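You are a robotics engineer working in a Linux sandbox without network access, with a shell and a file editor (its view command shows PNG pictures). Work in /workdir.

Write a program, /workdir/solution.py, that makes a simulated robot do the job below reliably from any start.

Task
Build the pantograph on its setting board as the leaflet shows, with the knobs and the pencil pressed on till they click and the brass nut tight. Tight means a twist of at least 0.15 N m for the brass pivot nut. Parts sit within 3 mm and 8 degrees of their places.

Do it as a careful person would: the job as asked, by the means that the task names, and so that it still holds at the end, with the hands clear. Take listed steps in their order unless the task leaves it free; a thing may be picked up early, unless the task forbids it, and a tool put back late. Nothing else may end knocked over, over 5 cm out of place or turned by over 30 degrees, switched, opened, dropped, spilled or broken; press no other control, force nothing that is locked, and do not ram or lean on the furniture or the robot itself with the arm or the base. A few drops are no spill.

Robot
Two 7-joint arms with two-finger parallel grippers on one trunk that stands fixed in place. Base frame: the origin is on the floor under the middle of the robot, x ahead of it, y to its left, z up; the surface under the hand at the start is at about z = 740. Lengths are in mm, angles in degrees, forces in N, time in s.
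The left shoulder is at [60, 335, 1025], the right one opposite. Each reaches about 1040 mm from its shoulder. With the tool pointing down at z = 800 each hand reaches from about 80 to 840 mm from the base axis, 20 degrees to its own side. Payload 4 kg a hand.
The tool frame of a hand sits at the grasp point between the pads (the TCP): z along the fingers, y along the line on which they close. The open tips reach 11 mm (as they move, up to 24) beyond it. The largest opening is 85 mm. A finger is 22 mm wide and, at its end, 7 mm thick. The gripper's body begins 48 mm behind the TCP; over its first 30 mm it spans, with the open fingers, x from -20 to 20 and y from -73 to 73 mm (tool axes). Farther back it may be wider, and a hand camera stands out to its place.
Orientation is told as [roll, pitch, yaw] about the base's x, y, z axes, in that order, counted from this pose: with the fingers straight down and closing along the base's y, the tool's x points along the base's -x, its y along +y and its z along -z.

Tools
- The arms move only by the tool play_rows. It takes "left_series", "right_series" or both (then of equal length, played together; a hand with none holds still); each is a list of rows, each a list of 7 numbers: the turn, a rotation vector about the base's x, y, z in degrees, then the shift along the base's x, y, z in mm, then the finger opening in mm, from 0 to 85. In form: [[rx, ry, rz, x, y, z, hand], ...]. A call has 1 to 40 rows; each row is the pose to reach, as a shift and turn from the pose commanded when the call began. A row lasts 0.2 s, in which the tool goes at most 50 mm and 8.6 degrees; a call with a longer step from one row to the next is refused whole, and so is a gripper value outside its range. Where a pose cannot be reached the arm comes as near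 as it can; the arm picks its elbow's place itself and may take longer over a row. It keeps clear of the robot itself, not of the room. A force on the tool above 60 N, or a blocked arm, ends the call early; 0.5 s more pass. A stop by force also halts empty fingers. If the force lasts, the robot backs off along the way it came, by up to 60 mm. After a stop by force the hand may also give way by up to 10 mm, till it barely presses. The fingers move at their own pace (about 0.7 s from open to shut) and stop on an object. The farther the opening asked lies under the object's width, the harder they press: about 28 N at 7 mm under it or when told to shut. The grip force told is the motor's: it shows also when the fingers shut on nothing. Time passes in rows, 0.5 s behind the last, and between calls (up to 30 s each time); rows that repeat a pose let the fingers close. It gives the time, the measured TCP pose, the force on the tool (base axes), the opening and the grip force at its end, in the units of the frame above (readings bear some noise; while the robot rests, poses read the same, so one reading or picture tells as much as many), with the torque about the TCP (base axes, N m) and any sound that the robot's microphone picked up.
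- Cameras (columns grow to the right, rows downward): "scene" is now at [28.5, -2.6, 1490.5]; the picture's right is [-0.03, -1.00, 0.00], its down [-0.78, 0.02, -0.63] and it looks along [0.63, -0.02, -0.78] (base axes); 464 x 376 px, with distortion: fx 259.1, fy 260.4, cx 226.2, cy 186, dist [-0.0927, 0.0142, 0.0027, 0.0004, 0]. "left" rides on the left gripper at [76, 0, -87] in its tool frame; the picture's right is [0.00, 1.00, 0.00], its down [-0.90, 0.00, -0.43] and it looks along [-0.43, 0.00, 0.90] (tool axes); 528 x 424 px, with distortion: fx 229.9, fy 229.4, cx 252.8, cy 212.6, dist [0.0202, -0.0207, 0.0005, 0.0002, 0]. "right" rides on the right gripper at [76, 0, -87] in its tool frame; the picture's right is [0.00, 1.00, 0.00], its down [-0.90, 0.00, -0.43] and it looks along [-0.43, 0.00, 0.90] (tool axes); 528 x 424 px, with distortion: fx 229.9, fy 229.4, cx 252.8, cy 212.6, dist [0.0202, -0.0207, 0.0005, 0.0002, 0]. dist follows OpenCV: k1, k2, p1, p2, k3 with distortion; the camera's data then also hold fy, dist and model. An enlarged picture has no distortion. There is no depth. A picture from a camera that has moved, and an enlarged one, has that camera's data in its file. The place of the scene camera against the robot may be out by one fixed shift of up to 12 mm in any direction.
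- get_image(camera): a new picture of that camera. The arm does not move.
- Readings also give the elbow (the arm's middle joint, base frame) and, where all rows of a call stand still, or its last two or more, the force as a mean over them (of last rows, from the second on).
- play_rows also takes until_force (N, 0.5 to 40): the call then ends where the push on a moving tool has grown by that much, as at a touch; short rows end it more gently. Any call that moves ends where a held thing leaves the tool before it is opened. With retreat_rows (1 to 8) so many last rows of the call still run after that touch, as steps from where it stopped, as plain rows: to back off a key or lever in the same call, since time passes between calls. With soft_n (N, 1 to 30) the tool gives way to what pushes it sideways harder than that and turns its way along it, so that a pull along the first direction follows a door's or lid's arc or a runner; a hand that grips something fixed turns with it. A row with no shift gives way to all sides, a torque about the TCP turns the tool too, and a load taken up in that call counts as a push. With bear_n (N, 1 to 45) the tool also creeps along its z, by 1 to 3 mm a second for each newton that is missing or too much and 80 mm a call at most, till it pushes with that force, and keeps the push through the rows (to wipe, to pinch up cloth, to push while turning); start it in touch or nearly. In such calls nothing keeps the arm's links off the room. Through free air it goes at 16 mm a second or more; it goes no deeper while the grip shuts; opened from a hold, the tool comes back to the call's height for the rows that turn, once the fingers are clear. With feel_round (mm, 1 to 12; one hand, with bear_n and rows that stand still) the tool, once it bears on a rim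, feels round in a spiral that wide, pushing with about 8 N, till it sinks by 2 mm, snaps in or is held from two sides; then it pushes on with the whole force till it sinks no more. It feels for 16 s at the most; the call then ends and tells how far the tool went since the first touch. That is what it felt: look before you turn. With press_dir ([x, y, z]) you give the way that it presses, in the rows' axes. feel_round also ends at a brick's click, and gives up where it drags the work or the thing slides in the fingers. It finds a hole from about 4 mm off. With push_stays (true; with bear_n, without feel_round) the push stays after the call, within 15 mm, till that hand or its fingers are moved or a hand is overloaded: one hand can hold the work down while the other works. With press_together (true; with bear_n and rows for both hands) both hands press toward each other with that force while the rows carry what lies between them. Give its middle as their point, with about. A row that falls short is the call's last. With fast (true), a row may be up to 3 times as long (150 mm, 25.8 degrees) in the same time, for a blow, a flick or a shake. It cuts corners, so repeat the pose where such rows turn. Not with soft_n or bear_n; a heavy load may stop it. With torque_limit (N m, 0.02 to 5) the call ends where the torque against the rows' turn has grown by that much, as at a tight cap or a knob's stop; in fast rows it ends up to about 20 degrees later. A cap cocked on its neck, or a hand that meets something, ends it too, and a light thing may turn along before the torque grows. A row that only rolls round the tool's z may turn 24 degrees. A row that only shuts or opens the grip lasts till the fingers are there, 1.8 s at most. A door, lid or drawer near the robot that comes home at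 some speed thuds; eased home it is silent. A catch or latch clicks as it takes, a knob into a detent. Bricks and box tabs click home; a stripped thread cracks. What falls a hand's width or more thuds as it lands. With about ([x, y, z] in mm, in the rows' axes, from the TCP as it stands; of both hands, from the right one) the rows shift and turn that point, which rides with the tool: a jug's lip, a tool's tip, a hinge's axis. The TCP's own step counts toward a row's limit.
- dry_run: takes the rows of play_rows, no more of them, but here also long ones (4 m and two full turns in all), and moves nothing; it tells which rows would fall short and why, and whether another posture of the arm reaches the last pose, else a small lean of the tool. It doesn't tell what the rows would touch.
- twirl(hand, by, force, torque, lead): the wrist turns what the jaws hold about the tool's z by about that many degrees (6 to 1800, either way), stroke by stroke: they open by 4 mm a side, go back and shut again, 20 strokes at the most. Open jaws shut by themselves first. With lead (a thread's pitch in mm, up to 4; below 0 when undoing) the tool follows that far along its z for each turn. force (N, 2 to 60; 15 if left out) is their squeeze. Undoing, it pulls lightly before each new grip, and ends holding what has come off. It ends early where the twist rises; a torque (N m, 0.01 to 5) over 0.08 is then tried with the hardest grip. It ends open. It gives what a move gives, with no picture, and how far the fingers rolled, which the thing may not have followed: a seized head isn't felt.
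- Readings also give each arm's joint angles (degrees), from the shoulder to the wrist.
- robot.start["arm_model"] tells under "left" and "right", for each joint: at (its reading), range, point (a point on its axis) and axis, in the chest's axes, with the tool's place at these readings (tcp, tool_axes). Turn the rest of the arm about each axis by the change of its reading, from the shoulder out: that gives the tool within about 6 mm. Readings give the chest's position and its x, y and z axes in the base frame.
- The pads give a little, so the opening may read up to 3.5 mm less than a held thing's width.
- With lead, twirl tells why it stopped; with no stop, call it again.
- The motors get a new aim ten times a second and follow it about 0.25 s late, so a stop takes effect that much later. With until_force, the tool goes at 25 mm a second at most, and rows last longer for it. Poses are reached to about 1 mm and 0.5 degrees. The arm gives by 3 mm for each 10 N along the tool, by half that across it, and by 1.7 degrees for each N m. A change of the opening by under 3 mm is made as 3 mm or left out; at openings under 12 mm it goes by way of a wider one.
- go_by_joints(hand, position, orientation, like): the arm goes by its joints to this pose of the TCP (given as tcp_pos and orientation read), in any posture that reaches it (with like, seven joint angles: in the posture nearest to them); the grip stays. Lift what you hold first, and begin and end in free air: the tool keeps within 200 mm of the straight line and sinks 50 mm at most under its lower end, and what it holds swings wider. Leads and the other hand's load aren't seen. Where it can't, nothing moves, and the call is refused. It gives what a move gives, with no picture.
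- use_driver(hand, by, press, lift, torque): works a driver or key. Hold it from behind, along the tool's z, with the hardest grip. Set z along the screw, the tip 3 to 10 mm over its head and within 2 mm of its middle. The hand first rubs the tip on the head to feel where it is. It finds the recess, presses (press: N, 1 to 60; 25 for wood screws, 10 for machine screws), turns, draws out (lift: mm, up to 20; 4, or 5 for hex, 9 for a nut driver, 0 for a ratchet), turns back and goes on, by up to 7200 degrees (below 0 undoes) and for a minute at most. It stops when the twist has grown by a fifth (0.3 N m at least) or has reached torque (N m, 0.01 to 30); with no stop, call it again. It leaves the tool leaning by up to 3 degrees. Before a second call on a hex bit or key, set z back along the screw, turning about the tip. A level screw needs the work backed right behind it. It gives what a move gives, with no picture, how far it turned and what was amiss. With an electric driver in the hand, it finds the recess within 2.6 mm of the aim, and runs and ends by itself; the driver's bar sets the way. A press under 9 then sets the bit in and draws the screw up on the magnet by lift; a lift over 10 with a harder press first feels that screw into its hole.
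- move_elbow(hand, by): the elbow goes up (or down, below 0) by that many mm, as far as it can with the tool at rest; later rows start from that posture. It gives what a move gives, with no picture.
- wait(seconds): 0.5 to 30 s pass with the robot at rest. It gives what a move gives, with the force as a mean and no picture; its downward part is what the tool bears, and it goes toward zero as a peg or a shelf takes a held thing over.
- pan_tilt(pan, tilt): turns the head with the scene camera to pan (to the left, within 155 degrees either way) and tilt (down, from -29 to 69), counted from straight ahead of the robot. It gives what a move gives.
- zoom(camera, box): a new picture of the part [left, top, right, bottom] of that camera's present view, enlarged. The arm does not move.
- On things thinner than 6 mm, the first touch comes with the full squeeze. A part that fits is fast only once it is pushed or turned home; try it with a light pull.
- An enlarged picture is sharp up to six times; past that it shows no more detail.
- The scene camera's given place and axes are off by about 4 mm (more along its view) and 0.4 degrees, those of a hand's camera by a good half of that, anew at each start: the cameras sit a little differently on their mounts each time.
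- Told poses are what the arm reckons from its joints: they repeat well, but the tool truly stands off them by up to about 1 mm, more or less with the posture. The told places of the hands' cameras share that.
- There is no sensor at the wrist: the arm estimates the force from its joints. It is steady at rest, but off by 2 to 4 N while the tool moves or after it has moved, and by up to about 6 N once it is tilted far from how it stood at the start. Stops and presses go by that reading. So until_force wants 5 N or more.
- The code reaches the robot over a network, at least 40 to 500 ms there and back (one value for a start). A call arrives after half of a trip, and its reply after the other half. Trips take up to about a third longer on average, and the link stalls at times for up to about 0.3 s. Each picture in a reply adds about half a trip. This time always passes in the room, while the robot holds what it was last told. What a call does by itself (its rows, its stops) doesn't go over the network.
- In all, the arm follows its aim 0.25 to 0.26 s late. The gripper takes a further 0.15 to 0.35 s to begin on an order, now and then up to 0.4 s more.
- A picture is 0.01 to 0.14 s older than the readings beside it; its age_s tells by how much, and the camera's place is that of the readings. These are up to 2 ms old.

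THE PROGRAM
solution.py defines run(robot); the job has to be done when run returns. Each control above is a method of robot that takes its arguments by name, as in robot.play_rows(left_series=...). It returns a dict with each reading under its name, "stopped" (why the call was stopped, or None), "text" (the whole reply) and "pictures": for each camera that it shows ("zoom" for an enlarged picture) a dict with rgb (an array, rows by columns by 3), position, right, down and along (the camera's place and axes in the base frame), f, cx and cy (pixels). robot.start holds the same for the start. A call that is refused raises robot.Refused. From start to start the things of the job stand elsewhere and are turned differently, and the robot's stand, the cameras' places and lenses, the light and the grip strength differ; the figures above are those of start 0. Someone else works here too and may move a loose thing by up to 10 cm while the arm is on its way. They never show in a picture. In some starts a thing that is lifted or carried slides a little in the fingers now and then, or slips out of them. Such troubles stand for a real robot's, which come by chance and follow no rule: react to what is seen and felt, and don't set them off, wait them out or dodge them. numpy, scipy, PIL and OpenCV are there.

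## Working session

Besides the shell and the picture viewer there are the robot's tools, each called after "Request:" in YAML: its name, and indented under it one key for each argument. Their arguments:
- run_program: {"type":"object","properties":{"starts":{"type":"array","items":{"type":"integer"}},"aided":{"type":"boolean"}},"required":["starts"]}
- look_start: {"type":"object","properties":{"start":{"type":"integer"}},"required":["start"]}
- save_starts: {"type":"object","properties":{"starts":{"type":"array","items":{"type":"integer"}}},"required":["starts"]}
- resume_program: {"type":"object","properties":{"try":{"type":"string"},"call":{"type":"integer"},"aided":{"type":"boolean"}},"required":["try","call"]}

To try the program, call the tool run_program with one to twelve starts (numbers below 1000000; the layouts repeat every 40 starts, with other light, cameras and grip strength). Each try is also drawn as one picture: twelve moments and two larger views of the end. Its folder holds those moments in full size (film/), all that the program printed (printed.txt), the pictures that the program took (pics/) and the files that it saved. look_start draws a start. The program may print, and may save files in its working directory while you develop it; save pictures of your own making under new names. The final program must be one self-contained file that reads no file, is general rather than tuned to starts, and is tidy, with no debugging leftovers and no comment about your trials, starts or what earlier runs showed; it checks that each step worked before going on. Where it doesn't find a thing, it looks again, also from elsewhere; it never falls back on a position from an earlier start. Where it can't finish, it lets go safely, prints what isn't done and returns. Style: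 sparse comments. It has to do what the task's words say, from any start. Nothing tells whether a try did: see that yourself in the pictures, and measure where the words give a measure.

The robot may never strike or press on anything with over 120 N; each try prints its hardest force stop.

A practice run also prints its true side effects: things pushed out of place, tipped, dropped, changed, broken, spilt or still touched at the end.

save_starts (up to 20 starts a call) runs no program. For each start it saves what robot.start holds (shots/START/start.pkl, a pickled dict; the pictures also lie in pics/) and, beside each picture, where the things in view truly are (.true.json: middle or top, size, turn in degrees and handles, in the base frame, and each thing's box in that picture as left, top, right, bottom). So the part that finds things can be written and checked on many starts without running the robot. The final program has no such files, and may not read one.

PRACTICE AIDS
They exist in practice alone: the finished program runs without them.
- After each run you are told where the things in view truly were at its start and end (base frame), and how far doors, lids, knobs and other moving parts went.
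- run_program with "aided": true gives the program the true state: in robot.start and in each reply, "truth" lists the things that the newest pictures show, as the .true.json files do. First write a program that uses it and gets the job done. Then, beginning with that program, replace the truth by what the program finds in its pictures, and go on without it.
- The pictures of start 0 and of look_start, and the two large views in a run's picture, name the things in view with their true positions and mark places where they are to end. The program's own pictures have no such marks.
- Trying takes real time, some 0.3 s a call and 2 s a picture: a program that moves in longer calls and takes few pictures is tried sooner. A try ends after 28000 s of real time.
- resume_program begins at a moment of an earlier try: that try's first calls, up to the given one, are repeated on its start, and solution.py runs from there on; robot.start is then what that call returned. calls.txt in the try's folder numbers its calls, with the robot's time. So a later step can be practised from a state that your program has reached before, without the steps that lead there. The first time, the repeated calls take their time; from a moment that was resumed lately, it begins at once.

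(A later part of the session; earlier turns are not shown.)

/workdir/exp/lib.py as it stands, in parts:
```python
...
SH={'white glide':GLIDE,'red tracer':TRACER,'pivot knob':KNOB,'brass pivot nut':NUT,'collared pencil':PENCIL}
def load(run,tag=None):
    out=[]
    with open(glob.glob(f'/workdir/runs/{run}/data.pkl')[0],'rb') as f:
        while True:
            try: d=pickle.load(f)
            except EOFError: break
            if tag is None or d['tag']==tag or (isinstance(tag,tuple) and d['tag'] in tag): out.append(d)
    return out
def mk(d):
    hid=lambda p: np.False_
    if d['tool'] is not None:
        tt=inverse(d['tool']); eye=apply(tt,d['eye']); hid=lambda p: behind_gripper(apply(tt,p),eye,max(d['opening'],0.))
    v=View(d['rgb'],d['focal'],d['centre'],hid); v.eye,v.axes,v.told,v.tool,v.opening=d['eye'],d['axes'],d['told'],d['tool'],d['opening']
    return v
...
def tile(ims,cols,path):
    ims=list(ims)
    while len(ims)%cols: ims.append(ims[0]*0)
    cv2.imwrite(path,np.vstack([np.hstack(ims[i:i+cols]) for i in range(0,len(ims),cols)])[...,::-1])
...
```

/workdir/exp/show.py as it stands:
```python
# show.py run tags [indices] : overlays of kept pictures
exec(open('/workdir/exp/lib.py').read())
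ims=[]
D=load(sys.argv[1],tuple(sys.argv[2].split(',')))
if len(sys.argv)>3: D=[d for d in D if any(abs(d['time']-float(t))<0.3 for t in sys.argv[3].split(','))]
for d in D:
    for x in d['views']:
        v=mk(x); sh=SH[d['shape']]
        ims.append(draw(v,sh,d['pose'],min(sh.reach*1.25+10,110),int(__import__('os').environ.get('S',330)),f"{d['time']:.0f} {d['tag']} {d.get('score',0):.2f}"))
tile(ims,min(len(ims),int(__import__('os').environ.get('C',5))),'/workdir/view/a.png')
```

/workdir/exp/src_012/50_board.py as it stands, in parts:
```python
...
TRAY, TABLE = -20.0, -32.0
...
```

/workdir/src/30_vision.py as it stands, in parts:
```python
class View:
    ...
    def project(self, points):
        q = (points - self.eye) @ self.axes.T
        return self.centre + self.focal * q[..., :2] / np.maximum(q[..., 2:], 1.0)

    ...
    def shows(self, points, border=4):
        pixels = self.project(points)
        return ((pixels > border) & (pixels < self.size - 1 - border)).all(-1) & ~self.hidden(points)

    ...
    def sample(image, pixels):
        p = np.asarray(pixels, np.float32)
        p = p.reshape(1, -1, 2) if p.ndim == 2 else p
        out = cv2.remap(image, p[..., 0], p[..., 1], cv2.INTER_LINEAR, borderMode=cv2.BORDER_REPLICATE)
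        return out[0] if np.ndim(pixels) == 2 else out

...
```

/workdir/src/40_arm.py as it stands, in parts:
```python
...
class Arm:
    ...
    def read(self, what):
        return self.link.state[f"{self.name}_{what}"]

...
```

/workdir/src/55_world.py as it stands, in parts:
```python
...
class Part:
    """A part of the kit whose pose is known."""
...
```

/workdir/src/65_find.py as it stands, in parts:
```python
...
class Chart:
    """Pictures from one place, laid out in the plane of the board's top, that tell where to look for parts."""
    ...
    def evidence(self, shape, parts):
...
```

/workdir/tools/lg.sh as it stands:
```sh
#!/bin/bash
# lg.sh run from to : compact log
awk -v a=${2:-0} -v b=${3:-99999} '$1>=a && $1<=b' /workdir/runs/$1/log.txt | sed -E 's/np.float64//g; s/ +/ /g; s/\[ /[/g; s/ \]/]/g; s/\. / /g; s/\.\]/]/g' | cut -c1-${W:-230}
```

```bash
cd /workdir && cat > tools/sm.sh <<'E'
#!/bin/bash
# sm.sh NNN : summary of all starts of a run
for d in $(ls -d /workdir/runs/$1_start* | sort -t t -k3 -n); do r=$(basename $d)
echo "--- $r snaps $(grep -c "'heard': '.*snap" $d/log.txt) torque $(grep -c 'rose to the torque' $d/log.txt) moves $(grep -c '==.* move ' $d/log.txt) likely $(grep -c likely $d/log.txt) examines $(grep -c ' examine ' $d/log.txt) $(tr '\n' ' ' < $d/printed.txt | cut -c1-300)"
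W=${W:-170} /workdir/tools/lg.sh $r | grep -E "TROUBLE|SLID|recover|rest:|felt round|revised|examine:|cal view|thud|crack" ; done
E
chmod +x tools/sm.sh
```

```text
(no output)
```

Request:
run_program:
  starts: [0,2,4,5,6,9,10,11,12,13,14,15]

```text
start 0: the program ran to its end; ended at 1053 s after 504 calls; force stops 0; side effects: none; picture: runs/018_start0/film.png
truly, at the start (base frame, mm): white glide middle [704.0, 358.0, 776.0], turned -150.0 degrees; white glide middle [773.0, 310.0, 776.0], turned -28.0 degrees; red tracer middle [532.0, 371.0, 764.0], turned 73.0 degrees; white glide middle [488.0, 371.0, 764.0], turned -18.0 degrees; plain long bar middle [620.0, 165.0, 764.0], turned -180.0 degrees; short bar middle [620.0, 230.0, 764.0], turned -180.0 degrees; pencil bar middle [620.0, -285.0, 770.0], turned -180.0 degrees; short bar middle [620.0, -350.0, 764.0], turned -180.0 degrees; pivot knob middle [453.0, -373.0, 747.0], turned 131.0 degrees; pivot knob middle [538.0, -459.0, 759.0], turned -115.0 degrees; pivot knob middle [521.0, -354.0, 759.0], turned 135.0 degrees; brass pivot nut middle [495.0, -169.0, 759.0], turned 80.0 degrees; collared pencil middle [745.0, -360.0, 801.0], turned -90.0 degrees; pantograph parts board middle [620.0, -60.0, 774.0], turned -90.0 degrees; setting board middle [645.0, -60.0, 776.0], turned -90.0 degrees
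truly, at the end (base frame, mm): white glide middle [661.0, -129.0, 783.0], turned 167.0 degrees; white glide middle [746.0, -59.0, 783.0], turned -29.0 degrees; red tracer middle [576.0, -59.0, 783.0], turned 28.0 degrees; white glide middle [661.0, 11.0, 783.0], turned -9.0 degrees; plain long bar middle [661.0, 11.0, 788.0], turned 141.0 degrees; short bar middle [619.0, -24.0, 796.0], turned -141.0 degrees; pencil bar middle [661.0, -129.0, 802.0], turned -141.0 degrees; short bar middle [618.0, -94.0, 788.0], turned 141.0 degrees; pivot knob middle [576.0, -59.0, 807.0], turned 161.0 degrees; pivot knob middle [661.0, 11.0, 807.0], turned -179.0 degrees; brass pivot nut middle [576.0, 80.0, 799.0], turned 71.0 degrees; collared pencil middle [576.0, -199.0, 806.0], turned -60.0 degrees

start 2: the program ran to its end; ended at 1040 s after 537 calls; force stops 0; side effects: none; picture: runs/018_start2/film.png
truly, at the start (base frame, mm): white glide middle [783.0, 421.0, 764.0], turned -96.0 degrees; white glide middle [673.0, 466.0, 751.0], turned 175.0 degrees; red tracer middle [486.0, 120.0, 776.0], turned -150.0 degrees; white glide middle [738.0, 402.0, 776.0], turned -9.0 degrees; plain long bar middle [620.0, 215.0, 764.0], turned -180.0 degrees; short bar middle [620.0, 280.0, 764.0], turned -180.0 degrees; pencil bar middle [620.0, -235.0, 770.0], turned -180.0 degrees; short bar middle [620.0, -300.0, 764.0], turned -180.0 degrees; pivot knob middle [476.0, -111.0, 759.0], turned 17.0 degrees; pivot knob middle [490.0, -289.0, 759.0], turned -39.0 degrees; pivot knob middle [737.0, -366.0, 759.0], turned -136.0 degrees; pivot knob middle [584.0, -476.0, 747.0], turned -75.0 degrees; brass pivot nut middle [475.0, -445.0, 753.0],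 turned -10.0 degrees; collared pencil middle [745.0, -310.0, 801.0], turned -90.0 degrees; setting board middle [645.0, -10.0, 776.0], turned -90.0 degrees; pantograph parts board middle [620.0, -10.0, 774.0], turned -90.0 degrees
truly, at the end (base frame, mm): white glide middle [660.0, -79.0, 783.0], turned -163.0 degrees; red tracer middle [576.0, -9.0, 783.0], turned -166.0 degrees; plain long bar middle [660.0, 60.0, 788.0], turned 141.0 degrees; short bar middle [618.0, 26.0, 796.0], turned -141.0 degrees; pencil bar middle [661.0, -79.0, 802.0], turned -140.0 degrees; short bar middle [619.0, -44.0, 788.0], turned 141.0 degrees; pivot knob middle [660.0, 60.0, 807.0], turned 47.0 degrees; pivot knob middle [661.0, -79.0, 807.0], turned -25.0 degrees; pivot knob middle [745.0, -9.0, 807.0], turned -151.0 degrees; brass pivot nut middle [575.0, 130.0, 799.0], turned 173.0 degrees; collared pencil middle [577.0, -149.0, 806.0], turned -59.0 degrees

start 4: the program ran to its end; ended at 872 s after 391 calls; force stops 0; side effects: none; picture: runs/018_start4/film.png
truly, at the start (base frame, mm): white glide middle [591.0, 416.0, 751.0], turned 177.0 degrees; white glide middle [783.0, 330.0, 751.0], turned -72.0 degrees; red tracer middle [468.0, 256.0, 776.0], turned -3.0 degrees; white glide middle [549.0, 387.0, 751.0], turned 174.0 degrees; plain long bar middle [570.0, 165.0, 764.0], turned -180.0 degrees; short bar middle [570.0, 230.0, 764.0], turned -180.0 degrees; pencil bar middle [570.0, -285.0, 770.0], turned -180.0 degrees; short bar middle [570.0, -350.0, 764.0], turned -180.0 degrees; pivot knob middle [695.0, -490.0, 747.0], turned -153.0 degrees; pivot knob middle [404.0, -328.0, 747.0], turned 53.0 degrees; pivot knob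 middle [470.0, -403.0, 759.0], turned -114.0 degrees; pivot knob middle [737.0, -470.0, 747.0], turned -20.0 degrees; brass pivot nut middle [580.0, -494.0, 747.0], turned -108.0 degrees; collared pencil middle [695.0, -360.0, 801.0], turned -90.0 degrees; setting board middle [595.0, -60.0, 776.0], turned -90.0 degrees; pantograph parts board middle [570.0, -60.0, 774.0], turned -90.0 degrees
truly, at the end (base frame, mm): white glide middle [696.0, -59.0, 783.0], turned 48.0 degrees; white glide middle [611.0, -129.0, 783.0], turned -154.0 degrees; red tracer middle [526.0, -59.0, 783.0], turned -33.0 degrees; white glide middle [611.0, 11.0, 783.0], turned 176.0 degrees; plain long bar middle [611.0, 10.0, 788.0], turned 141.0 degrees; short bar middle [569.0, -94.0, 788.0], turned 140.0 degrees; pencil bar middle [611.0, -129.0, 802.0], turned -141.0 degrees; short bar middle [569.0, -24.0, 796.0], turned -141.0 degrees; pivot knob middle [526.0, -59.0, 807.0], turned -17.0 degrees; pivot knob middle [611.0, -129.0, 807.0], turned 111.0 degrees; pivot knob middle [611.0, 11.0, 807.0], turned 26.0 degrees; brass pivot nut middle [526.0, 80.0, 799.0], turned 1.0 degrees; collared pencil middle [526.0, -199.0, 806.0], turned -59.0 degrees

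start 5: the program ran to its end; ended at 779 s after 383 calls; force stops 0; side effects: none; picture: runs/018_start5/film.png
truly, at the start (base frame, mm): white glide middle [446.0, 325.0, 776.0], turned 111.0 degrees; white glide middle [469.0, 215.0, 776.0], turned -4.0 degrees; red tracer middle [705.0, 372.0, 764.0], turned -61.0 degrees; white glide middle [420.0, 371.0, 764.0], turned 131.0 degrees; plain long bar middle [570.0, 165.0, 764.0], turned -180.0 degrees; short bar middle [570.0, 230.0, 764.0], turned -180.0 degrees; pencil bar middle [570.0, -285.0, 770.0], turned -180.0 degrees; short bar middle [570.0, -350.0, 764.0], turned -180.0 degrees; pivot knob middle [402.0, -395.0, 747.0], turned 63.0 degrees; pivot knob middle [465.0, -318.0, 759.0], turned 177.0 degrees; pivot knob middle [442.0, -355.0, 759.0], turned 91.0 degrees; pivot knob middle [700.0, -415.0, 759.0], turned -151.0 degrees; brass pivot nut middle [419.0, -452.0, 759.0], turned -175.0 degrees; collared pencil middle [695.0, -360.0, 801.0], turned -90.0 degrees; setting board middle [595.0, -60.0, 776.0], turned -90.0 degrees; pantograph parts board middle [570.0, -60.0, 774.0], turned -90.0 degrees
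truly, at the end (base frame, mm): white glide middle [611.0, 10.0, 783.0], turned 96.0 degrees; white glide middle [696.0, -59.0, 783.0], turned 44.0 degrees; red tracer middle [526.0, -60.0, 783.0], turned -105.0 degrees; white glide middle [611.0, -129.0, 783.0], turned -51.0 degrees; plain long bar middle [611.0, 11.0, 788.0], turned 141.0 degrees; short bar middle [569.0, -94.0, 788.0], turned 141.0 degrees; pencil bar middle [611.0, -129.0, 802.0], turned -141.0 degrees; short bar middle [569.0, -24.0, 796.0], turned -141.0 degrees; pivot knob middle [526.0, -60.0, 807.0], turned 110.0 degrees; pivot knob middle [696.0, -59.0, 807.0], turned -168.0 degrees; pivot knob middle [611.0, -129.0, 807.0], turned 131.0 degrees; pivot knob middle [611.0, 10.0, 807.0], turned -167.0 degrees; brass pivot nut middle [526.0, 81.0, 799.0], turned -141.0 degrees; collared pencil middle [526.0, -198.0, 806.0], turned -60.0 degrees

start 6: the program ran to its end; ended at 829 s after 410 calls; force stops 0; side effects: none; picture: runs/018_start6/film.png
truly, at the start (base frame, mm): white glide middle [575.0, 372.0, 764.0], turned -16.0 degrees; white glide middle [493.0, 248.0, 776.0], turned -30.0 degrees; red tracer middle [473.0, 331.0, 776.0], turned 9.0 degrees; white glide middle [728.0, 416.0, 751.0], turned 180.0 degrees; plain long bar middle [620.0, 165.0, 764.0], turned -180.0 degrees; short bar middle [620.0, 230.0, 764.0], turned -180.0 degrees; pencil bar middle [620.0, -285.0, 770.0], turned -180.0 degrees; short bar middle [620.0, -350.0, 764.0], turned -180.0 degrees; pivot knob middle [490.0, -344.0, 759.0], turned 179.0 degrees; pivot knob middle [468.0, -294.0, 759.0], turned 107.0 degrees; pivot knob middle [659.0, -518.0, 747.0], turned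 166.0 degrees; pivot knob middle [616.0, -435.0, 759.0], turned -110.0 degrees; brass pivot nut middle [557.0, -393.0, 759.0], turned -37.0 degrees; collared pencil middle [745.0, -360.0, 801.0], turned -90.0 degrees; pantograph parts board middle [620.0, -60.0, 774.0], turned -90.0 degrees; setting board middle [645.0, -60.0, 776.0], turned -90.0 degrees
truly, at the end (base frame, mm): white glide middle [661.0, 11.0, 783.0], turned -46.0 degrees; white glide middle [746.0, -59.0, 783.0], turned -57.0 degrees; red tracer middle [576.0, -59.0, 783.0], turned -21.0 degrees; white glide middle [661.0, -129.0, 783.0], turned 86.0 degrees; plain long bar middle [661.0, 11.0, 788.0], turned 141.0 degrees; short bar middle [618.0, -24.0, 796.0], turned -141.0 degrees; pencil bar middle [661.0, -129.0, 802.0], turned -140.0 degrees; short bar middle [618.0, -94.0, 788.0], turned 141.0 degrees; pivot knob middle [661.0, 11.0, 807.0], turned -136.0 degrees; pivot knob middle [661.0, -129.0, 807.0], turned 122.0 degrees; pivot knob middle [576.0, -59.0, 807.0], turned 172.0 degrees; brass pivot nut middle [575.0, 80.0, 799.0], turned -23.0 degrees; collared pencil middle [577.0, -199.0, 806.0], turned -60.0 degrees

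start 9: the program ran to its end; ended at 886 s after 410 calls; force stops 0; side effects: none; picture: runs/018_start9/film.png
truly, at the start (base frame, mm): white glide middle [467.0, 109.0, 776.0], turned 136.0 degrees; white glide middle [516.0, 310.0, 776.0], turned 12.0 degrees; red tracer middle [765.0, 455.0, 776.0], turned 162.0 degrees; white glide middle [501.0, 362.0, 776.0], turned -91.0 degrees; plain long bar middle [620.0, 265.0, 764.0], turned -180.0 degrees; short bar middle [620.0, 330.0, 764.0], turned -180.0 degrees; pencil bar middle [620.0, -185.0, 770.0], turned -180.0 degrees; short bar middle [620.0, -250.0, 764.0], turned -180.0 degrees; pivot knob middle [774.0, -345.0, 759.0], turned -30.0 degrees; pivot knob middle [724.0, -317.0, 759.0], turned 118.0 degrees; pivot knob middle [430.0, -316.0, 747.0], turned 92.0 degrees; pivot knob middle [519.0, -264.0, 759.0], turned 60.0 degrees; brass pivot nut middle [577.0, -378.0, 759.0], turned 162.0 degrees; collared pencil middle [745.0, -260.0, 801.0], turned -90.0 degrees; pantograph parts board middle [620.0, 40.0, 774.0], turned -90.0 degrees; setting board middle [645.0, 40.0, 776.0], turned -90.0 degrees
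truly, at the end (base frame, mm): white glide middle [660.0, -29.0, 783.0], turned 107.0 degrees; white glide middle [745.0, 41.0, 783.0], turned 34.0 degrees; red tracer middle [575.0, 40.0, 783.0], turned 119.0 degrees; white glide middle [660.0, 111.0, 783.0], turned -121.0 degrees; plain long bar middle [660.0, 111.0, 788.0], turned 141.0 degrees; short bar middle [618.0, 6.0, 788.0], turned 141.0 degrees; pencil bar middle [661.0, -29.0, 802.0], turned -140.0 degrees; short bar middle [618.0, 76.0, 796.0], turned -141.0 degrees; pivot knob middle [745.0, 41.0, 807.0], turned -15.0 degrees; pivot knob middle [660.0, 111.0, 807.0], turned 149.0 degrees; pivot knob middle [575.0, 40.0, 807.0], turned 75.0 degrees; pivot knob middle [661.0, -29.0, 807.0], turned 75.0 degrees; brass pivot nut middle [575.0, 180.0, 799.0], turned -130.0 degrees; collared pencil middle [577.0, -100.0, 806.0], turned -74.0 degrees

start 10: the program ran to its end; ended at 876 s after 415 calls; force stops 0; side effects: none; picture: runs/018_start10/film.png
truly, at the start (base frame, mm): white glide middle [635.0, 371.0, 764.0], turned 60.0 degrees; white glide middle [591.0, 340.0, 780.0], turned 101.0 degrees; red tracer middle [777.0, 307.0, 751.0], turned 84.0 degrees; white glide middle [442.0, 340.0, 776.0], turned -129.0 degrees; plain long bar middle [570.0, 165.0, 764.0], turned -180.0 degrees; short bar middle [570.0, 230.0, 764.0], turned -180.0 degrees; pencil bar middle [570.0, -285.0, 770.0], turned -180.0 degrees; short bar middle [570.0, -350.0, 764.0], turned -180.0 degrees; pivot knob middle [591.0, -429.0, 759.0], turned 158.0 degrees; pivot knob middle [433.0, -495.0, 749.0], turned 177.0 degrees; pivot knob middle [577.0, -471.0, 759.0], turned -174.0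 degrees; pivot knob middle [707.0, -428.0, 759.0], turned -155.0 degrees; brass pivot nut middle [453.0, -383.0, 759.0], turned 146.0 degrees; collared pencil middle [695.0, -360.0, 801.0], turned -90.0 degrees; pantograph parts board middle [570.0, -60.0, 774.0], turned -90.0 degrees; setting board middle [595.0, -60.0, 776.0], turned -90.0 degrees
truly, at the end (base frame, mm): white glide middle [696.0, -59.0, 783.0], turned 61.0 degrees; white glide middle [611.0, -129.0, 783.0], turned 26.0 degrees; red tracer middle [526.0, -59.0, 783.0], turned 72.0 degrees; white glide middle [611.0, 11.0, 783.0], turned -173.0 degrees; plain long bar middle [611.0, 11.0, 788.0], turned 141.0 degrees; short bar middle [568.0, -23.0, 796.0], turned -141.0 degrees; pencil bar middle [611.0, -129.0, 802.0], turned -140.0 degrees; short bar middle [568.0, -94.0, 788.0], turned 140.0 degrees; pivot knob middle [526.0, -59.0, 807.0], turned -160.0 degrees; brass pivot nut middle [526.0, 81.0, 799.0], turned 164.0 degrees; collared pencil middle [527.0, -199.0, 806.0], turned -60.0 degrees

start 11: the program ran to its end; ended at 1072 s after 548 calls; force stops 0; side effects: none; picture: runs/018_start11/film.png
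truly, at the start (base frame, mm): white glide middle [406.0, 252.0, 753.0], turned 49.0 degrees; white glide middle [428.0, 320.0, 776.0], turned 145.0 degrees; red tracer middle [614.0, 371.0, 753.0], turned 156.0 degrees; white glide middle [693.0, 347.0, 776.0], turned 97.0 degrees; plain long bar middle [570.0, 165.0, 764.0], turned -180.0 degrees; short bar middle [570.0, 230.0, 764.0], turned -180.0 degrees; pencil bar middle [570.0, -285.0, 770.0], turned -180.0 degrees; short bar middle [570.0, -350.0, 764.0], turned -180.0 degrees; pivot knob middle [566.0, -492.0, 747.0], turned 38.0 degrees; pivot knob middle [611.0, -510.0, 747.0], turned 163.0 degrees; pivot knob middle [455.0, -345.0, 759.0], turned 24.0 degrees; pivot knob middle [401.0, -479.0, 747.0], turned 125.0 degrees; brass pivot nut middle [578.0, -427.0, 759.0], turned -126.0 degrees; collared pencil middle [695.0, -360.0, 801.0], turned -90.0 degrees; pantograph parts board middle [570.0, -60.0, 774.0], turned -90.0 degrees; setting board middle [595.0, -60.0, 776.0], turned -90.0 degrees
truly, at the end (base frame, mm): white glide middle [610.0, -130.0, 783.0], turned -133.0 degrees; white glide middle [610.0, 10.0, 783.0], turned 119.0 degrees; red tracer middle [525.0, -60.0, 783.0], turned -56.0 degrees; plain long bar middle [609.0, 10.0, 788.0], turned 141.0 degrees; short bar middle [568.0, -95.0, 788.0], turned 141.0 degrees; pencil bar middle [610.0, -130.0, 802.0], turned -140.0 degrees; short bar middle [568.0, -25.0, 796.0], turned -141.0 degrees; pivot knob middle [610.0, 10.0, 807.0], turned 173.0 degrees; pivot knob middle [525.0, -60.0, 807.0], turned 15.0 degrees; pivot knob middle [694.0, -59.0, 807.0], turned 39.0 degrees; brass pivot nut middle [524.0, 80.0, 799.0], turned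 48.0 degrees; collared pencil middle [507.0, -268.0, 758.0], turned 51.0 degrees
Stopped: the pencil cannot be taken.
Not done: the pencil.

start 12: the program ran to its end; ended at 802 s after 382 calls; force stops 0; side effects: none; picture: runs/018_start12/film.png
truly, at the start (base frame, mm): white glide middle [418.0, 94.0, 776.0], turned -123.0 degrees; white glide middle [431.0, 200.0, 776.0], turned -109.0 degrees; red tracer middle [699.0, 360.0, 751.0], turned 0.0 degrees; white glide middle [605.0, 321.0, 764.0], turned -118.0 degrees; plain long bar middle [570.0, 115.0, 764.0], turned -180.0 degrees; short bar middle [570.0, 180.0, 764.0], turned -180.0 degrees; pencil bar middle [570.0, -335.0, 770.0], turned -180.0 degrees; short bar middle [570.0, -400.0, 764.0], turned -180.0 degrees; pivot knob middle [699.0, -496.0, 759.0], turned -139.0 degrees; pivot knob middle [438.0, -271.0, 759.0], turned 83.0 degrees; pivot knob middle [404.0, -307.0, 747.0], turned 47.0 degrees; pivot knob middle [404.0, -438.0, 747.0], turned 142.0 degrees; brass pivot nut middle [418.0, -207.0, 759.0], turned -105.0 degrees; collared pencil middle [695.0, -410.0, 801.0], turned -90.0 degrees; setting board middle [595.0, -110.0, 776.0], turned -90.0 degrees; pantograph parts board middle [570.0, -110.0, 774.0], turned -90.0 degrees
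truly, at the end (base frame, mm): white glide middle [694.0, -109.0, 783.0], turned -137.0 degrees; white glide middle [609.0, -39.0, 783.0], turned -125.0 degrees; red tracer middle [524.0, -110.0, 783.0], turned -3.0 degrees; white glide middle [610.0, -180.0, 783.0], turned -119.0 degrees; plain long bar middle [609.0, -39.0, 788.0], turned 141.0 degrees; short bar middle [567.0, -75.0, 796.0], turned -140.0 degrees; pencil bar middle [610.0, -179.0, 802.0], turned -140.0 degrees; short bar middle [568.0, -145.0, 788.0], turned 141.0 degrees; pivot knob middle [524.0, -110.0, 807.0], turned -77.0 degrees; pivot knob middle [694.0, -109.0, 807.0], turned 99.0 degrees; pivot knob middle [610.0, -180.0, 807.0], turned 77.0 degrees; brass pivot nut middle [524.0, 30.0, 799.0], turned -94.0 degrees; collared pencil middle [526.0, -250.0, 806.0], turned -75.0 degrees

start 13: the program ran to its end; ended at 968 s after 420 calls; force stops 0; side effects: none; picture: runs/018_start13/film.png
truly, at the start (base frame, mm): white glide middle [503.0, 390.0, 776.0], turned 61.0 degrees; white glide middle [496.0, 140.0, 776.0], turned -126.0 degrees; red tracer middle [604.0, 423.0, 764.0], turned 64.0 degrees; white glide middle [690.0, 403.0, 776.0], turned -15.0 degrees; plain long bar middle [620.0, 215.0, 764.0], turned -180.0 degrees; short bar middle [620.0, 280.0, 764.0], turned -180.0 degrees; pencil bar middle [620.0, -235.0, 770.0], turned -180.0 degrees; short bar middle [620.0, -300.0, 764.0], turned -180.0 degrees; pivot knob middle [491.0, -382.0, 759.0], turned -116.0 degrees; pivot knob middle [453.0, -350.0, 747.0], turned -137.0 degrees; pivot knob middle [747.0, -441.0, 749.0], turned 178.0 degrees; pivot knob middle [451.0, -423.0, 749.0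], turned 103.0 degrees; brass pivot nut middle [453.0, -131.0, 750.0], turned -173.0 degrees; collared pencil middle [745.0, -310.0, 801.0], turned -90.0 degrees; setting board middle [645.0, -10.0, 776.0], turned -90.0 degrees; pantograph parts board middle [620.0, -10.0, 774.0], turned -90.0 degrees
truly, at the end (base frame, mm): white glide middle [661.0, 61.0, 783.0], turned 75.0 degrees; white glide middle [746.0, -9.0, 783.0], turned -142.0 degrees; red tracer middle [576.0, -9.0, 783.0], turned 12.0 degrees; plain long bar middle [661.0, 60.0, 788.0], turned 141.0 degrees; short bar middle [619.0, 26.0, 796.0], turned -141.0 degrees; pencil bar middle [661.0, -79.0, 802.0], turned -140.0 degrees; short bar middle [619.0, -44.0, 788.0], turned 140.0 degrees; pivot knob middle [746.0, -9.0, 807.0], turned -13.0 degrees; pivot knob middle [661.0, 61.0, 807.0], turned 29.0 degrees; pivot knob middle [661.0, -79.0, 807.0], turned -24.0 degrees; pivot knob middle [576.0, -9.0, 807.0], turned 24.0 degrees; brass pivot nut middle [576.0, 130.0, 799.0], turned 121.0 degrees; collared pencil middle [577.0, -149.0, 806.0], turned -73.0 degrees

start 14: the program ran to its end; ended at 773 s after 392 calls; force stops 0; side effects: none; picture: runs/018_start14/film.png
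truly, at the start (base frame, mm): white glide middle [733.0, 358.0, 764.0], turned 69.0 degrees; white glide middle [692.0, 311.0, 776.0], turned 127.0 degrees; red tracer middle [432.0, 80.0, 776.0], turned -56.0 degrees; white glide middle [447.0, 240.0, 776.0], turned 122.0 degrees; plain long bar middle [570.0, 165.0, 764.0], turned -180.0 degrees; short bar middle [570.0, 230.0, 764.0], turned -180.0 degrees; pencil bar middle [570.0, -285.0, 770.0], turned -180.0 degrees; short bar middle [570.0, -350.0, 764.0], turned -180.0 degrees; pivot knob middle [558.0, -441.0, 759.0], turned -113.0 degrees; pivot knob middle [692.0, -473.0, 759.0], turned 78.0 degrees; pivot knob middle [518.0, -431.0, 759.0], turned 130.0 degrees; pivot knob middle [435.0, -406.0, 759.0], turned -69.0 degrees; brass pivot nut middle [450.0, -329.0, 759.0], turned 120.0 degrees; collared pencil middle [695.0, -360.0, 801.0], turned -90.0 degrees; setting board middle [595.0, -60.0, 776.0], turned -90.0 degrees; pantograph parts board middle [570.0, -60.0, 774.0], turned -90.0 degrees
truly, at the end (base frame, mm): white glide middle [610.0, -129.0, 783.0], turned 19.0 degrees; red tracer middle [526.0, -59.0, 783.0], turned -53.0 degrees; white glide middle [611.0, 11.0, 783.0], turned 80.0 degrees; plain long bar middle [610.0, 11.0, 788.0], turned 140.0 degrees; short bar middle [568.0, -24.0, 796.0], turned -140.0 degrees; pencil bar middle [611.0, -129.0, 802.0], turned -140.0 degrees; short bar middle [568.0, -94.0, 788.0], turned 140.0 degrees; pivot knob middle [611.0, 11.0, 807.0], turned 12.0 degrees; pivot knob middle [610.0, -129.0, 807.0], turned 138.0 degrees; pivot knob middle [526.0, -59.0, 807.0], turned -95.0 degrees; pivot knob middle [695.0, -60.0, 807.0], turned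 -37.0 degrees; brass pivot nut middle [526.0, 81.0, 799.0], turned 128.0 degrees; collared pencil middle [526.0, -200.0, 806.0], turned -50.0 degrees

start 15: the program ran to its end; ended at 1028 s after 506 calls; force stops 0; side effects: none; picture: runs/018_start15/film.png
truly, at the start (base frame, mm): white glide middle [704.0, 381.0, 776.0], turned -179.0 degrees; white glide middle [408.0, 308.0, 753.0], turned -114.0 degrees; red tracer middle [610.0, 456.0, 751.0], turned 168.0 degrees; white glide middle [644.0, 460.0, 751.0], turned 0.0 degrees; plain long bar middle [570.0, 215.0, 764.0], turned -180.0 degrees; short bar middle [570.0, 280.0, 764.0], turned -180.0 degrees; pencil bar middle [570.0, -235.0, 770.0], turned -180.0 degrees; short bar middle [570.0, -300.0, 764.0], turned -180.0 degrees; pivot knob middle [509.0, -427.0, 759.0], turned -177.0 degrees; pivot knob middle [676.0, -404.0, 759.0], turned -151.0 degrees; pivot knob middle [389.0, -389.0, 747.0], turned 121.0 degrees; pivot knob middle [465.0, -322.0, 759.0], turned 57.0 degrees; brass pivot nut middle [515.0, -384.0, 759.0], turned -153.0 degrees; collared pencil middle [695.0, -310.0, 801.0], turned -90.0 degrees; setting board middle [595.0, -10.0, 776.0], turned -90.0 degrees; pantograph parts board middle [570.0, -10.0, 774.0], turned -90.0 degrees
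truly, at the end (base frame, mm): white glide middle [610.0, -79.0, 783.0], turned -51.0 degrees; red tracer middle [525.0, -10.0, 783.0], turned 139.0 degrees; white glide middle [610.0, 61.0, 783.0], turned 51.0 degrees; plain long bar middle [610.0, 61.0, 788.0], turned 140.0 degrees; short bar middle [568.0, -44.0, 788.0], turned 141.0 degrees; pencil bar middle [611.0, -79.0, 802.0], turned -140.0 degrees; short bar middle [567.0, 25.0, 796.0], turned -141.0 degrees; pivot knob middle [610.0, -79.0, 807.0], turned -162.0 degrees; pivot knob middle [695.0, -9.0, 807.0], turned -156.0 degrees; pivot knob middle [525.0, -10.0, 807.0], turned 162.0 degrees; pivot knob middle [610.0, 61.0, 807.0], turned 87.0 degrees; brass pivot nut middle [525.0, 130.0, 799.0], turned -60.0 degrees; collared pencil middle [526.0, -149.0, 806.0], turned -74.0 degrees
```

```bash
cd /workdir; tools/sm.sh 018
```

```text
--- 018_start0 snaps 5 torque 2 moves 0 likely 35 examines 39 
 409.9 #226 recover [-69.1 233.17 88.21] 0.0
 412.7 #228 TROUBLE the left arm was stopped: stopped in row 10 (left hand): the held thing left the tool; the commanded pose is now the measured one
 678.2 #393 TROUBLE the fingers did not get the knob
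--- 018_start2 snaps 5 torque 2 moves 4 likely 34 examines 40 
 342.2 #214 SLID [-1.2 0.43 1.56] 0.78
 452.7 #279 felt round [-0.92 1.96 -0.4] [-0.7 -1.7 1] [-1.01 -1.02 0.13]
 491.5 #305 SLID [-0.68 -0.38 2.63] -0.58
 514.9 #320 SLID [-0.64 0.44 1.93] -1.23
 771.7 #487 SLID [-0.96 0.24 1.8] 0.4
--- 018_start4 snaps 5 torque 2 moves 1 likely 13 examines 17 
 252.1 #134 felt round [0.67 0.92 -0.44] [2.3 -0.09 0.5] [0.1 -0.48 0.36]
--- 018_start5 snaps 5 torque 2 moves 0 likely 18 examines 20 
 259.7 #150 felt round [1.24 -0.58 -3.1] [-4.1 0.71 7] [-0.13 -0.12 -0.51]
--- 018_start6 snaps 5 torque 2 moves 3 likely 13 examines 19 
--- 018_start9 snaps 5 torque 2 moves 3 likely 13 examines 18 
 237.7 #125 felt round [-2.79 0.6 -0.06] [-1.9 -0.1 0.7] [-0.34 -1.99 0.26]
--- 018_start10 snaps 5 torque 2 moves 2 likely 14 examines 19 
 218.0 #121 TROUBLE the white glide has moved
 259.5 #150 felt round [0.26 -0.29 0.58] [0.6 0 1.4] [0.2 0.2 0.16]
 277.7 #161 SLID [-1.55 -0.09 2.82] -1.75
 562.2 #333 recover [-114.7 -354.3 76.42] 0.0
 565.1 #335 TROUBLE the right arm was stopped: stopped in row 12 (right hand): the held thing left the tool; the commanded pose is now the measured one
--- 018_start11 snaps 4 torque 2 moves 6 likely 17 examines 33 Stopped: the pencil cannot be taken. Not done: the pencil. 
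 258.8 #150 revised [0 -43.66 15] [14.85 -70 11.1] 0.0
 264.9 #152 > play_rows stopped in row 7 (left hand): the held thing left the tool {'heard': 'thud'}
 266.2 #153 recover [-76.66 278.44 201.97] 0.0
 268.6 #155 TROUBLE the left arm was stopped: stopped in row 7 (left hand): the held thing left the tool; the commanded pose is now the measured one
 478.4 #285 TROUBLE the fingers did not get the knob
 684.3 #425 recover [-24.31 -304.3 88.38] 0.0
 687.0 #427 TROUBLE the right arm was stopped: stopped in row 6 (right hand): the held thing left the tool; the commanded pose is now the measured one
 792.0 #489 felt round [-0.11 -0.05 5.14] [0.2 3 0.4] [-0.54 0.14 -2.98]
1021.0 #511 > play_rows stopped in row 11 (right hand): the held thing left the tool {'heard': 'thud'}
1022.2 #512 recover [-83.26 -149.52 145.18] 0.0
1024.9 #514 TROUBLE the right arm was stopped: stopped in row 11 (right hand): the held thing left the tool; the commanded pose is now the measured one
1040.4 #527 TROUBLE the pencil cannot be taken
1045.7 #531 TROUBLE the pencil cannot be taken
1051.0 #535 TROUBLE the pencil cannot be taken
1056.4 #539 TROUBLE the pencil cannot be taken
1061.8 #543 TROUBLE the pencil cannot be taken
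1067.4 #547 TROUBLE the pencil cannot be taken
--- 018_start12 snaps 5 torque 2 moves 0 likely 15 examines 18 
 30.8 #13 cal view: the right arm does not reach there
 242.6 #136 felt round [0.13 0.91 -0.37] [-1.6 0.3 -0.4] [-0.01 -0.01 0.01]
 506.1 #313 TROUBLE the brass nut has moved
 541.0 #336 felt round [-2.16 -1.51 4.08] [-1.9 0.1 2.2] [0.99 -0.58 -0.83]
--- 018_start13 snaps 5 torque 2 moves 3 likely 13 examines 18 
 233.1 #112 felt round [0.77 0.58 -2.02] [-2.7 0.9 7.2] [0.26 -0.44 0.02]
 321.5 #166 SLID [0.4 0.39 4.97] -4.1
--- 018_start14 snaps 5 torque 2 moves 0 likely 15 examines 19 
 276.4 #175 recover [-25.84 136 77.81] 0.0
 278.9 #177 TROUBLE the left arm was stopped: stopped in row 8 (left hand): the held thing left the tool; the commanded pose is now the measured one
 368.0 #239 TROUBLE the knob has moved
 511.0 #343 SLID [-0.67 -0.23 3.39] -0.05
--- 018_start15 snaps 5 torque 2 moves 6 likely 15 examines 25 
 217.8 #121 TROUBLE the white glide has moved
 281.9 #161 recover [-107.6 276.23 121.39] 0.0
 284.6 #163 TROUBLE the left arm was stopped: stopped in row 7 (left hand): the held thing left the tool; the commanded pose is now the measured one
```

```bash
cd /workdir && W=130 tools/lg.sh 018_start0 70 360 | grep -E "likely|examine" | sed -E 's/ #[0-9]+//' | awk '/likely/{l=$0; next} {print l " || " $NF " " $(NF-6) $(NF-5) $(NF-4); l=""}' | cut -c1-110; W=200 tools/lg.sh 018_start0 660 700
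```

```text
 || 0.68 [99.96-300.5729.53]
 85.3 likely white glide 0.95 [-164 426] 0 || 0.7 [-158.24431.07-8.03]
 91.2 likely white glide 0.92 [130 370] 0 || 0.18 [131.04369.59-6.5]
 98.0 likely white glide 0.9 [62 420] 0 || 0.21 [62.73411.244.26]
 103.7 likely white glide 0.2 [-228 -136] 0 || 0.15 [-235.47-149.97-15.48]
 115.0 likely red tracer 1.03 [-120 426] 0 || 0.73 [-114.4431.22-7.92]
 126.0 likely short bar 0.67 [-30 -286] 0 || 0.87 [-25.27-290.52-8.29]
 137.7 likely short bar 0.63 [-30 288] 0 || 0.8 [-25.91290.66-7.93]
 149.0 likely plain long bar 0.97 [-32 -222] 0 || 0.69 [-25.08-225.48-8.38]
 160.3 likely plain long bar 0.95 [-30 224] 0 || 0.58 [-25.44225.56-8.21]
 174.7 likely knob 0.96 [-118 -388] 0 || 0.86 [-107.47-399.64-13.13]
 185.5 likely knob 0.9 [-136 -284] 0 || 0.84 [-124.31-294.62-13.31]
 190.7 likely knob 0.71 [-206 -298] 0 || 0.87 [-192.51-313.69-25.42]
 196.5 likely knob 0.66 [118 -380] 0 || 0.89 [142.83-396.54-24.87]
 203.5 likely brass nut 1.03 [-160 -106] 0 || 0.79 [-150.44-109.38-13.47]
 215.5 likely white glide 0.93 [130 370] 0 || 0.23 [137.91381.39-10.14]
 222.5 likely white glide 0.9 [62 420] 0 || 0.21 [65.65426.86-11.42]
 235.4 likely white glide 0.31 [48 94] 0 || 0.18 [36.08103.4527.08]
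 240.7 likely white glide 0.45 [-170 -56] 0 || 0.23 [-186.35-38.49-8.6]
 247.3 likely white glide 0.43 [-194 -16] 0 || 0.19 [-215.89-23.49-13.86]
 252.8 likely white glide 0.25 [-44 -44] 0 || 0.18 [-29.67-33.2326.92]
 273.1 likely white glide 0.29 [152 -258] 0 || 0.16 [132.98-276.47-6.14]
 279.3 likely white glide 0.24 [174 -264] 0 || 0.13 [186.39-281.15-24.5]
 291.1 likely white glide 0.29 [-184 -274] 0 || 0.25 [-186.92-293.56.37]
 296.4 likely white glide 0.29 [-182 -228] 0 || 0.16 [-184-213.38-17.52]
 302.0 likely white glide 0.27 [-200 -294] 0 || 0.17 [-192.93-305.39-18.63]
 319.0 likely white glide 0.37 [-92 482] 0 || 0.14 [-113.18463.93-11.02]
 324.1 likely white glide 0.35 [-172 454] 0 || 0.23 [-162.37436.94-13.65]
 329.5 likely white glide 0.33 [-198 426] 0 || 0.0 [-225.5424.37-7.07]
 334.6 likely white glide 1.03 [56 422] 0 || 0.73 [57.8418.594.28]
 342.2 likely white glide 0.7 [-204 360] 0 || 0.25 [-228.59358.1-21.35]
 349.3 likely white glide 0.55 [-118 252] 0 || 0.23 [-128.43234.7916.02]
 660.9 #383 > play_rows stopped in row 5 (right hand): touch 
 663.3 #384 pressed 15 [0 10 -135] [1.43 0.36 0.97] [-2.5 -3.9 14.6]
 665.6 #385 > play_rows {'heard': 'snap'}
 665.6 #385 pressed 20 [0 10 -135] [1.83 0.36 0.17] [-4.4 -4.5 19.7]
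 667.0 #386 == the knob on the right pin mount right price 5.63 part [-107.47 -399.64 -13.13] 0.0 pick [0 0 180] place [0 0 -150] to [14.85 -70 35] 0.0 w 18.0 [31 31] [0 0 21.9]
 670.9 #388 glance [-0.03 0.01 0] [0 0 0] score 0.82
 675.3 #391 closed 0.0 22.5 [0.45 0.31 0.13] [-0.7 -1.1 -0.5]
 675.3 #391 FAILED the fingers did not get the knob
 678.2 #393 TROUBLE the fingers did not get the knob
 682.2 #397 examine knob [-107.5 -399.63 -13.13] -> [-112.49 -414.94 -14.76] tilt 69.38 score 0.31
 685.8 #401 likely knob 0.92 [-84 -312] 0
 692.4 #405 examine knob [-74.62 -318.45 -12.5] -> [-72.61 -321.76 -12.93] tilt 0.0 score 0.87
 692.4 #405 == the knob on the right pin mount right price 5.87 part [-72.61 -321.76 -12.93] 0.0 pick [0 0 -135] place [0 0 -150] to [14.85 -70 35] 0.0 w 18.0 [31 31] [0 0 21.9]
 697.5 #407 glance [0.23 0.1 0] [0 0 0] score 0.71
```

```bash
cd /workdir && W=130 tools/lg.sh 018_start0 85 104 | grep -E "examine"; W=130 tools/lg.sh 018_start2 85 330 | grep -E "examine" | awk '$NF<0.48' | head -8; S=300 C=4 python3 exp/show.py 018_start0 examine 98.0,103.7
```

```text
 91.2 #42 examine white glide [-152.15 435.27 -15.5] -> [-158.24 431.07 -8.03] tilt 0.0 score 0.7
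 98.0 #46 examine white glide [149.34 377.84 -15.5] -> [131.04 369.59 -6.5] tilt 160.16 score 0.18
 103.7 #50 examine white glide [79.61 429.12 -15.5] -> [62.73 411.24 4.26] tilt 28.18 score 0.21
 97.7 #54 examine white glide [139.39 245.17 5.5] -> [142.62 227.11 20.93] tilt 47.78 score 0.15
 103.0 #58 examine white glide [252.78 275.48 -1] -> [234.72 278.57 -20.05] tilt 126.63 score 0.23
 193.8 #111 examine white glide [176.35 255.37 -1] -> [184.26 271.35 14.42] tilt 23.79 score 0.24
 198.4 #115 examine white glide [139.39 245.17 5.5] -> [152.09 235.59 21.43] tilt 46.77 score 0.0
 203.2 #119 examine white glide [252.78 275.48 -1] -> [234.72 277.65 -19.36] tilt 128.88 score 0.22
 213.0 #127 examine white glide [39.09 94.88 16.5] -> [22.26 78.37 9.92] tilt 28.47 score 0.18
 219.4 #131 examine white glide [-163.77 -79.03 -3.5] -> [-162.96 -96.09 -0.99] tilt 31.85 score 0.25
 223.9 #135 examine red tracer [-213.82 -36.83 -15.5] -> [-232.14 -45.61 -22.57] tilt 83.78 score 0.2
```

View /workdir/view/a.png

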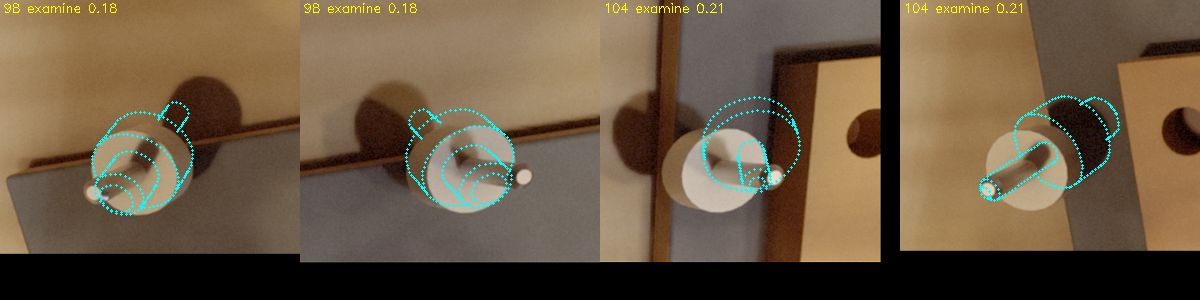

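```bash
cd /workdir && W=130 tools/lg.sh 018_start2 70 335 | grep -E "likely|examine" | sed -E 's/ #[0-9]+//' | awk '/likely/{l=$0; next} {print l " || " $NF " " $(NF-6) " " $(NF-5) " " $(NF-4); l=""}' | cut -c1-110 | grep -E "glide|tracer"; cat > exp/c0.py <<'E'
# c0.py run shape [index] [tag]: chart and evidence
exec(open('/workdir/exp/lib.py').read())
D=load(sys.argv[1],sys.argv[4] if len(sys.argv)>4 else 'scene'); d=D[int(sys.argv[3]) if len(sys.argv)>3 else 0]
V=[mk(v) for v in d['views']]; c=Chart(V); sh=SH[sys.argv[2]]
top=np.zeros(c.grid.shape,np.float32)
for v in V:
    s=v.shows(c.grid,1); top[s]=v.sample(v.rgb,v.project(c.grid))[s]
e=c.evidence(sh,[Part(SH[n],p) for n,p in d['parts']])
m=np.max([s for _,s in c.layers],0)
ev=np.dstack([e*210,e*210,np.maximum(e*210,60*~m)])
cv2.imwrite('/workdir/view/a.png',cv2.resize(np.vstack([255*(top[::-1,::-1]/255)**0.7,ev[::-1,::-1]]).astype(np.uint8),None,fx=1.8,fy=1.8)[...,::-1])
print(len(D),d['time'])
E
python3 exp/c0.py 018_start2 "white glide"
```

```text
 76.2 likely white glide 1.01 [172 254] 0 || 0.21 [184.82 271.06 12.59]
 82.4 likely white glide 0.97 [14 462] 0 || 0.68 [28.93 474.69 -20.58]
 88.0 likely white glide 0.93 [94 414] 0 || 0.74 [93.18 411.62 4.5]
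 93.0 likely white glide 0.82 [142 246] 0 || 0.15 [142.62 227.11 20.93]
 97.7 likely white glide 0.72 [248 274] 0 || 0.23 [234.72 278.57 -20.05]
 103.0 likely red tracer 1.04 [-160 130] 0 || 0.77 [-158.96 129.85 4.36]
 187.6 likely white glide 1.0 [172 254] 0 || 0.24 [184.26 271.35 14.42]
 193.8 likely white glide 0.81 [142 246] 0 || 0.0 [152.09 235.59 21.43]
 198.4 likely white glide 0.71 [248 274] 0 || 0.22 [234.72 277.65 -19.36]
 208.7 likely white glide 0.26 [38 94] 0 || 0.18 [22.26 78.37 9.92]
 213.0 likely white glide 0.47 [-162 -80] 0 || 0.25 [-162.96 -96.09 -0.99]
 219.4 likely white glide 0.47 [-206 -42] 0 || 0.2 [-232.14 -45.61 -22.57]
 223.9 likely white glide 0.39 [-142 54] 0 || 0.18 [-133.05 42.77 8.1]
 241.8 likely white glide 0.27 [152 -254] 0 || 0.24 [130.37 -269.67 10.83]
 247.9 likely white glide 0.22 [150 -274] 0 || 0.18 [135.85 -287.97 -14.03]
 259.7 likely white glide 0.44 [-188 -296] 0 || 0.23 [-215.32 -281.71 -25.01]
 264.9 likely white glide 0.42 [-184 -268] 0 || 0.13 [-182.45 -260.91 -14.94]
 270.0 likely white glide 0.3 [44 -266] 0 || 0.23 [35.22 -278.78 13.75]
 288.8 likely white glide 0.46 [-94 454] 0 || 0.18 [-96.39 431.53 -4.59]
 292.9 likely white glide 0.42 [-92 480] 0 || 0.12 [-97.61 459.9 -6.1]
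 297.3 likely white glide 0.38 [-122 538] 0 || 0.12 [-137.07 522.63 -13.84]
 301.9 likely white glide 0.73 [-198 132] 0 || 0.26 [-222.63 114.41 -15.65]
 308.4 likely white glide 0.48 [-202 328] 0 || 0.26 [-228.13 315.04 -26.03]
 313.5 likely white glide 0.43 [32 418] 0 || 0.21 [31.47 436.99 1.31]
 324.4 likely white glide 1.03 [134 426] 0 || 0.73 [138.18 430.56 -7.3]
2 76.2
```

View /workdir/view/a.png

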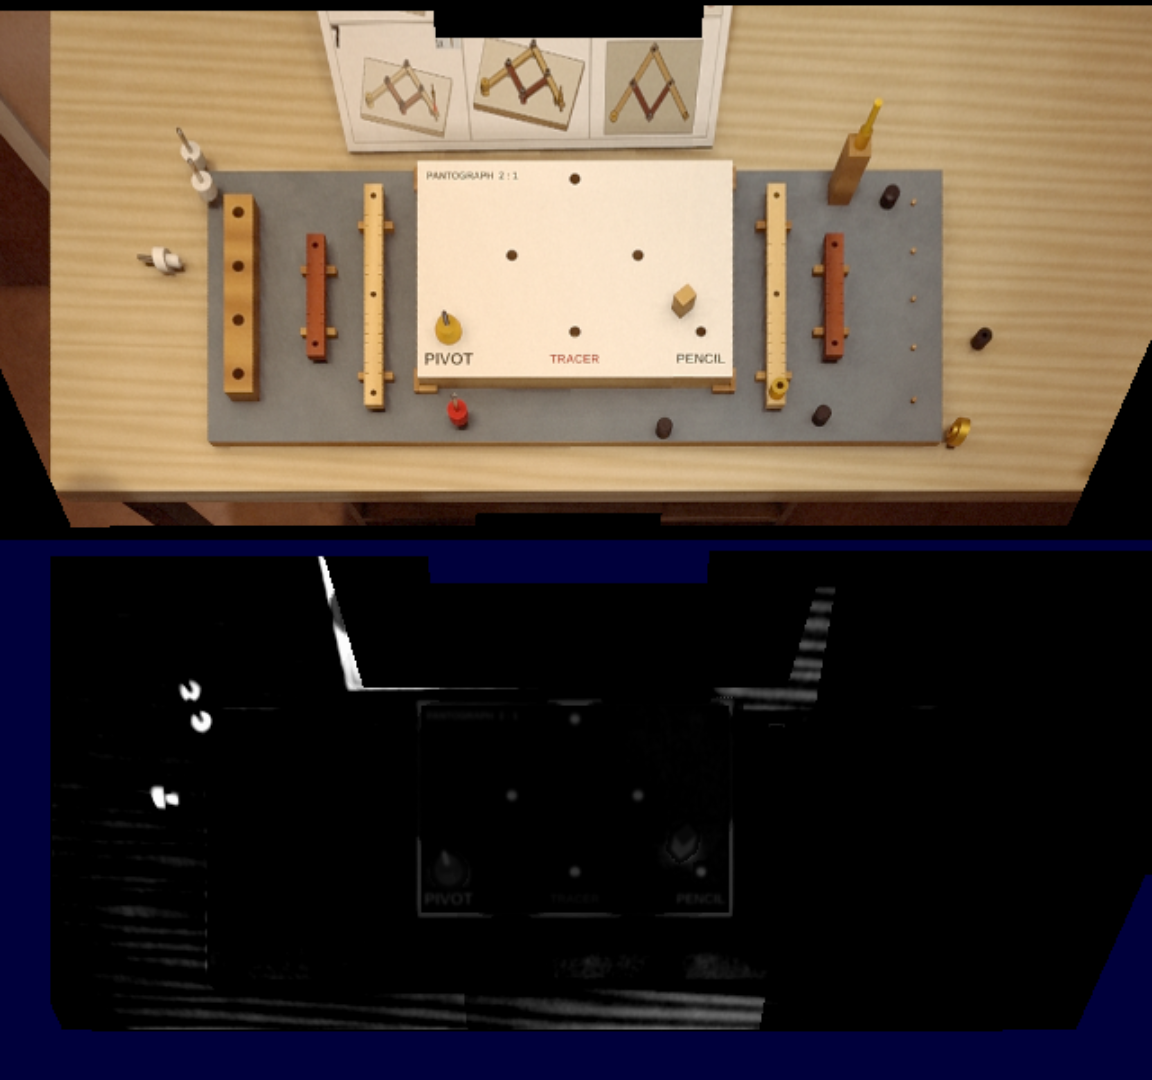

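```bash
cd /workdir && cat > exp/c1.py <<'E'
exec(open('/workdir/exp/lib.py').read())
ims=[]
for r in sorted(glob.glob('/workdir/runs/01[78]_*')):
    r=r.split('/')[-1]
    with open(f'/workdir/runs/{r}/data.pkl','rb') as f:
        while True:
            d=pickle.load(f)
            if d['tag']=='scene': break
    V=[mk(v) for v in d['views']]
    xs,ys=np.arange(280,90,-2.),np.arange(400,-400,-2.)
    g=np.stack([*np.meshgrid(xs,ys,indexing='ij'),np.full((len(xs),len(ys)),TABLE)],-1)
    top=np.zeros(g.shape,np.float32)
    for v in V:
        s=v.shows(g,1); top[s]=v.sample(v.rgb,v.project(g))[s]
    top=np.ascontiguousarray((255*(top/255)**0.7).astype(np.uint8))
    for y in (-260,260): cv2.line(top,(int((400-y)/2),0),(int((400-y)/2),95),(0,0,255),1)
    cv2.line(top,(0,73),(400,73),(0,0,255),1)
    cv2.putText(top,r[4:],(2,12),0,0.4,(0,0,0),1); ims.append(top)
tile(ims,3,'/workdir/view/a.png')
E
python3 exp/c1.py
```

```text
(no output)
```

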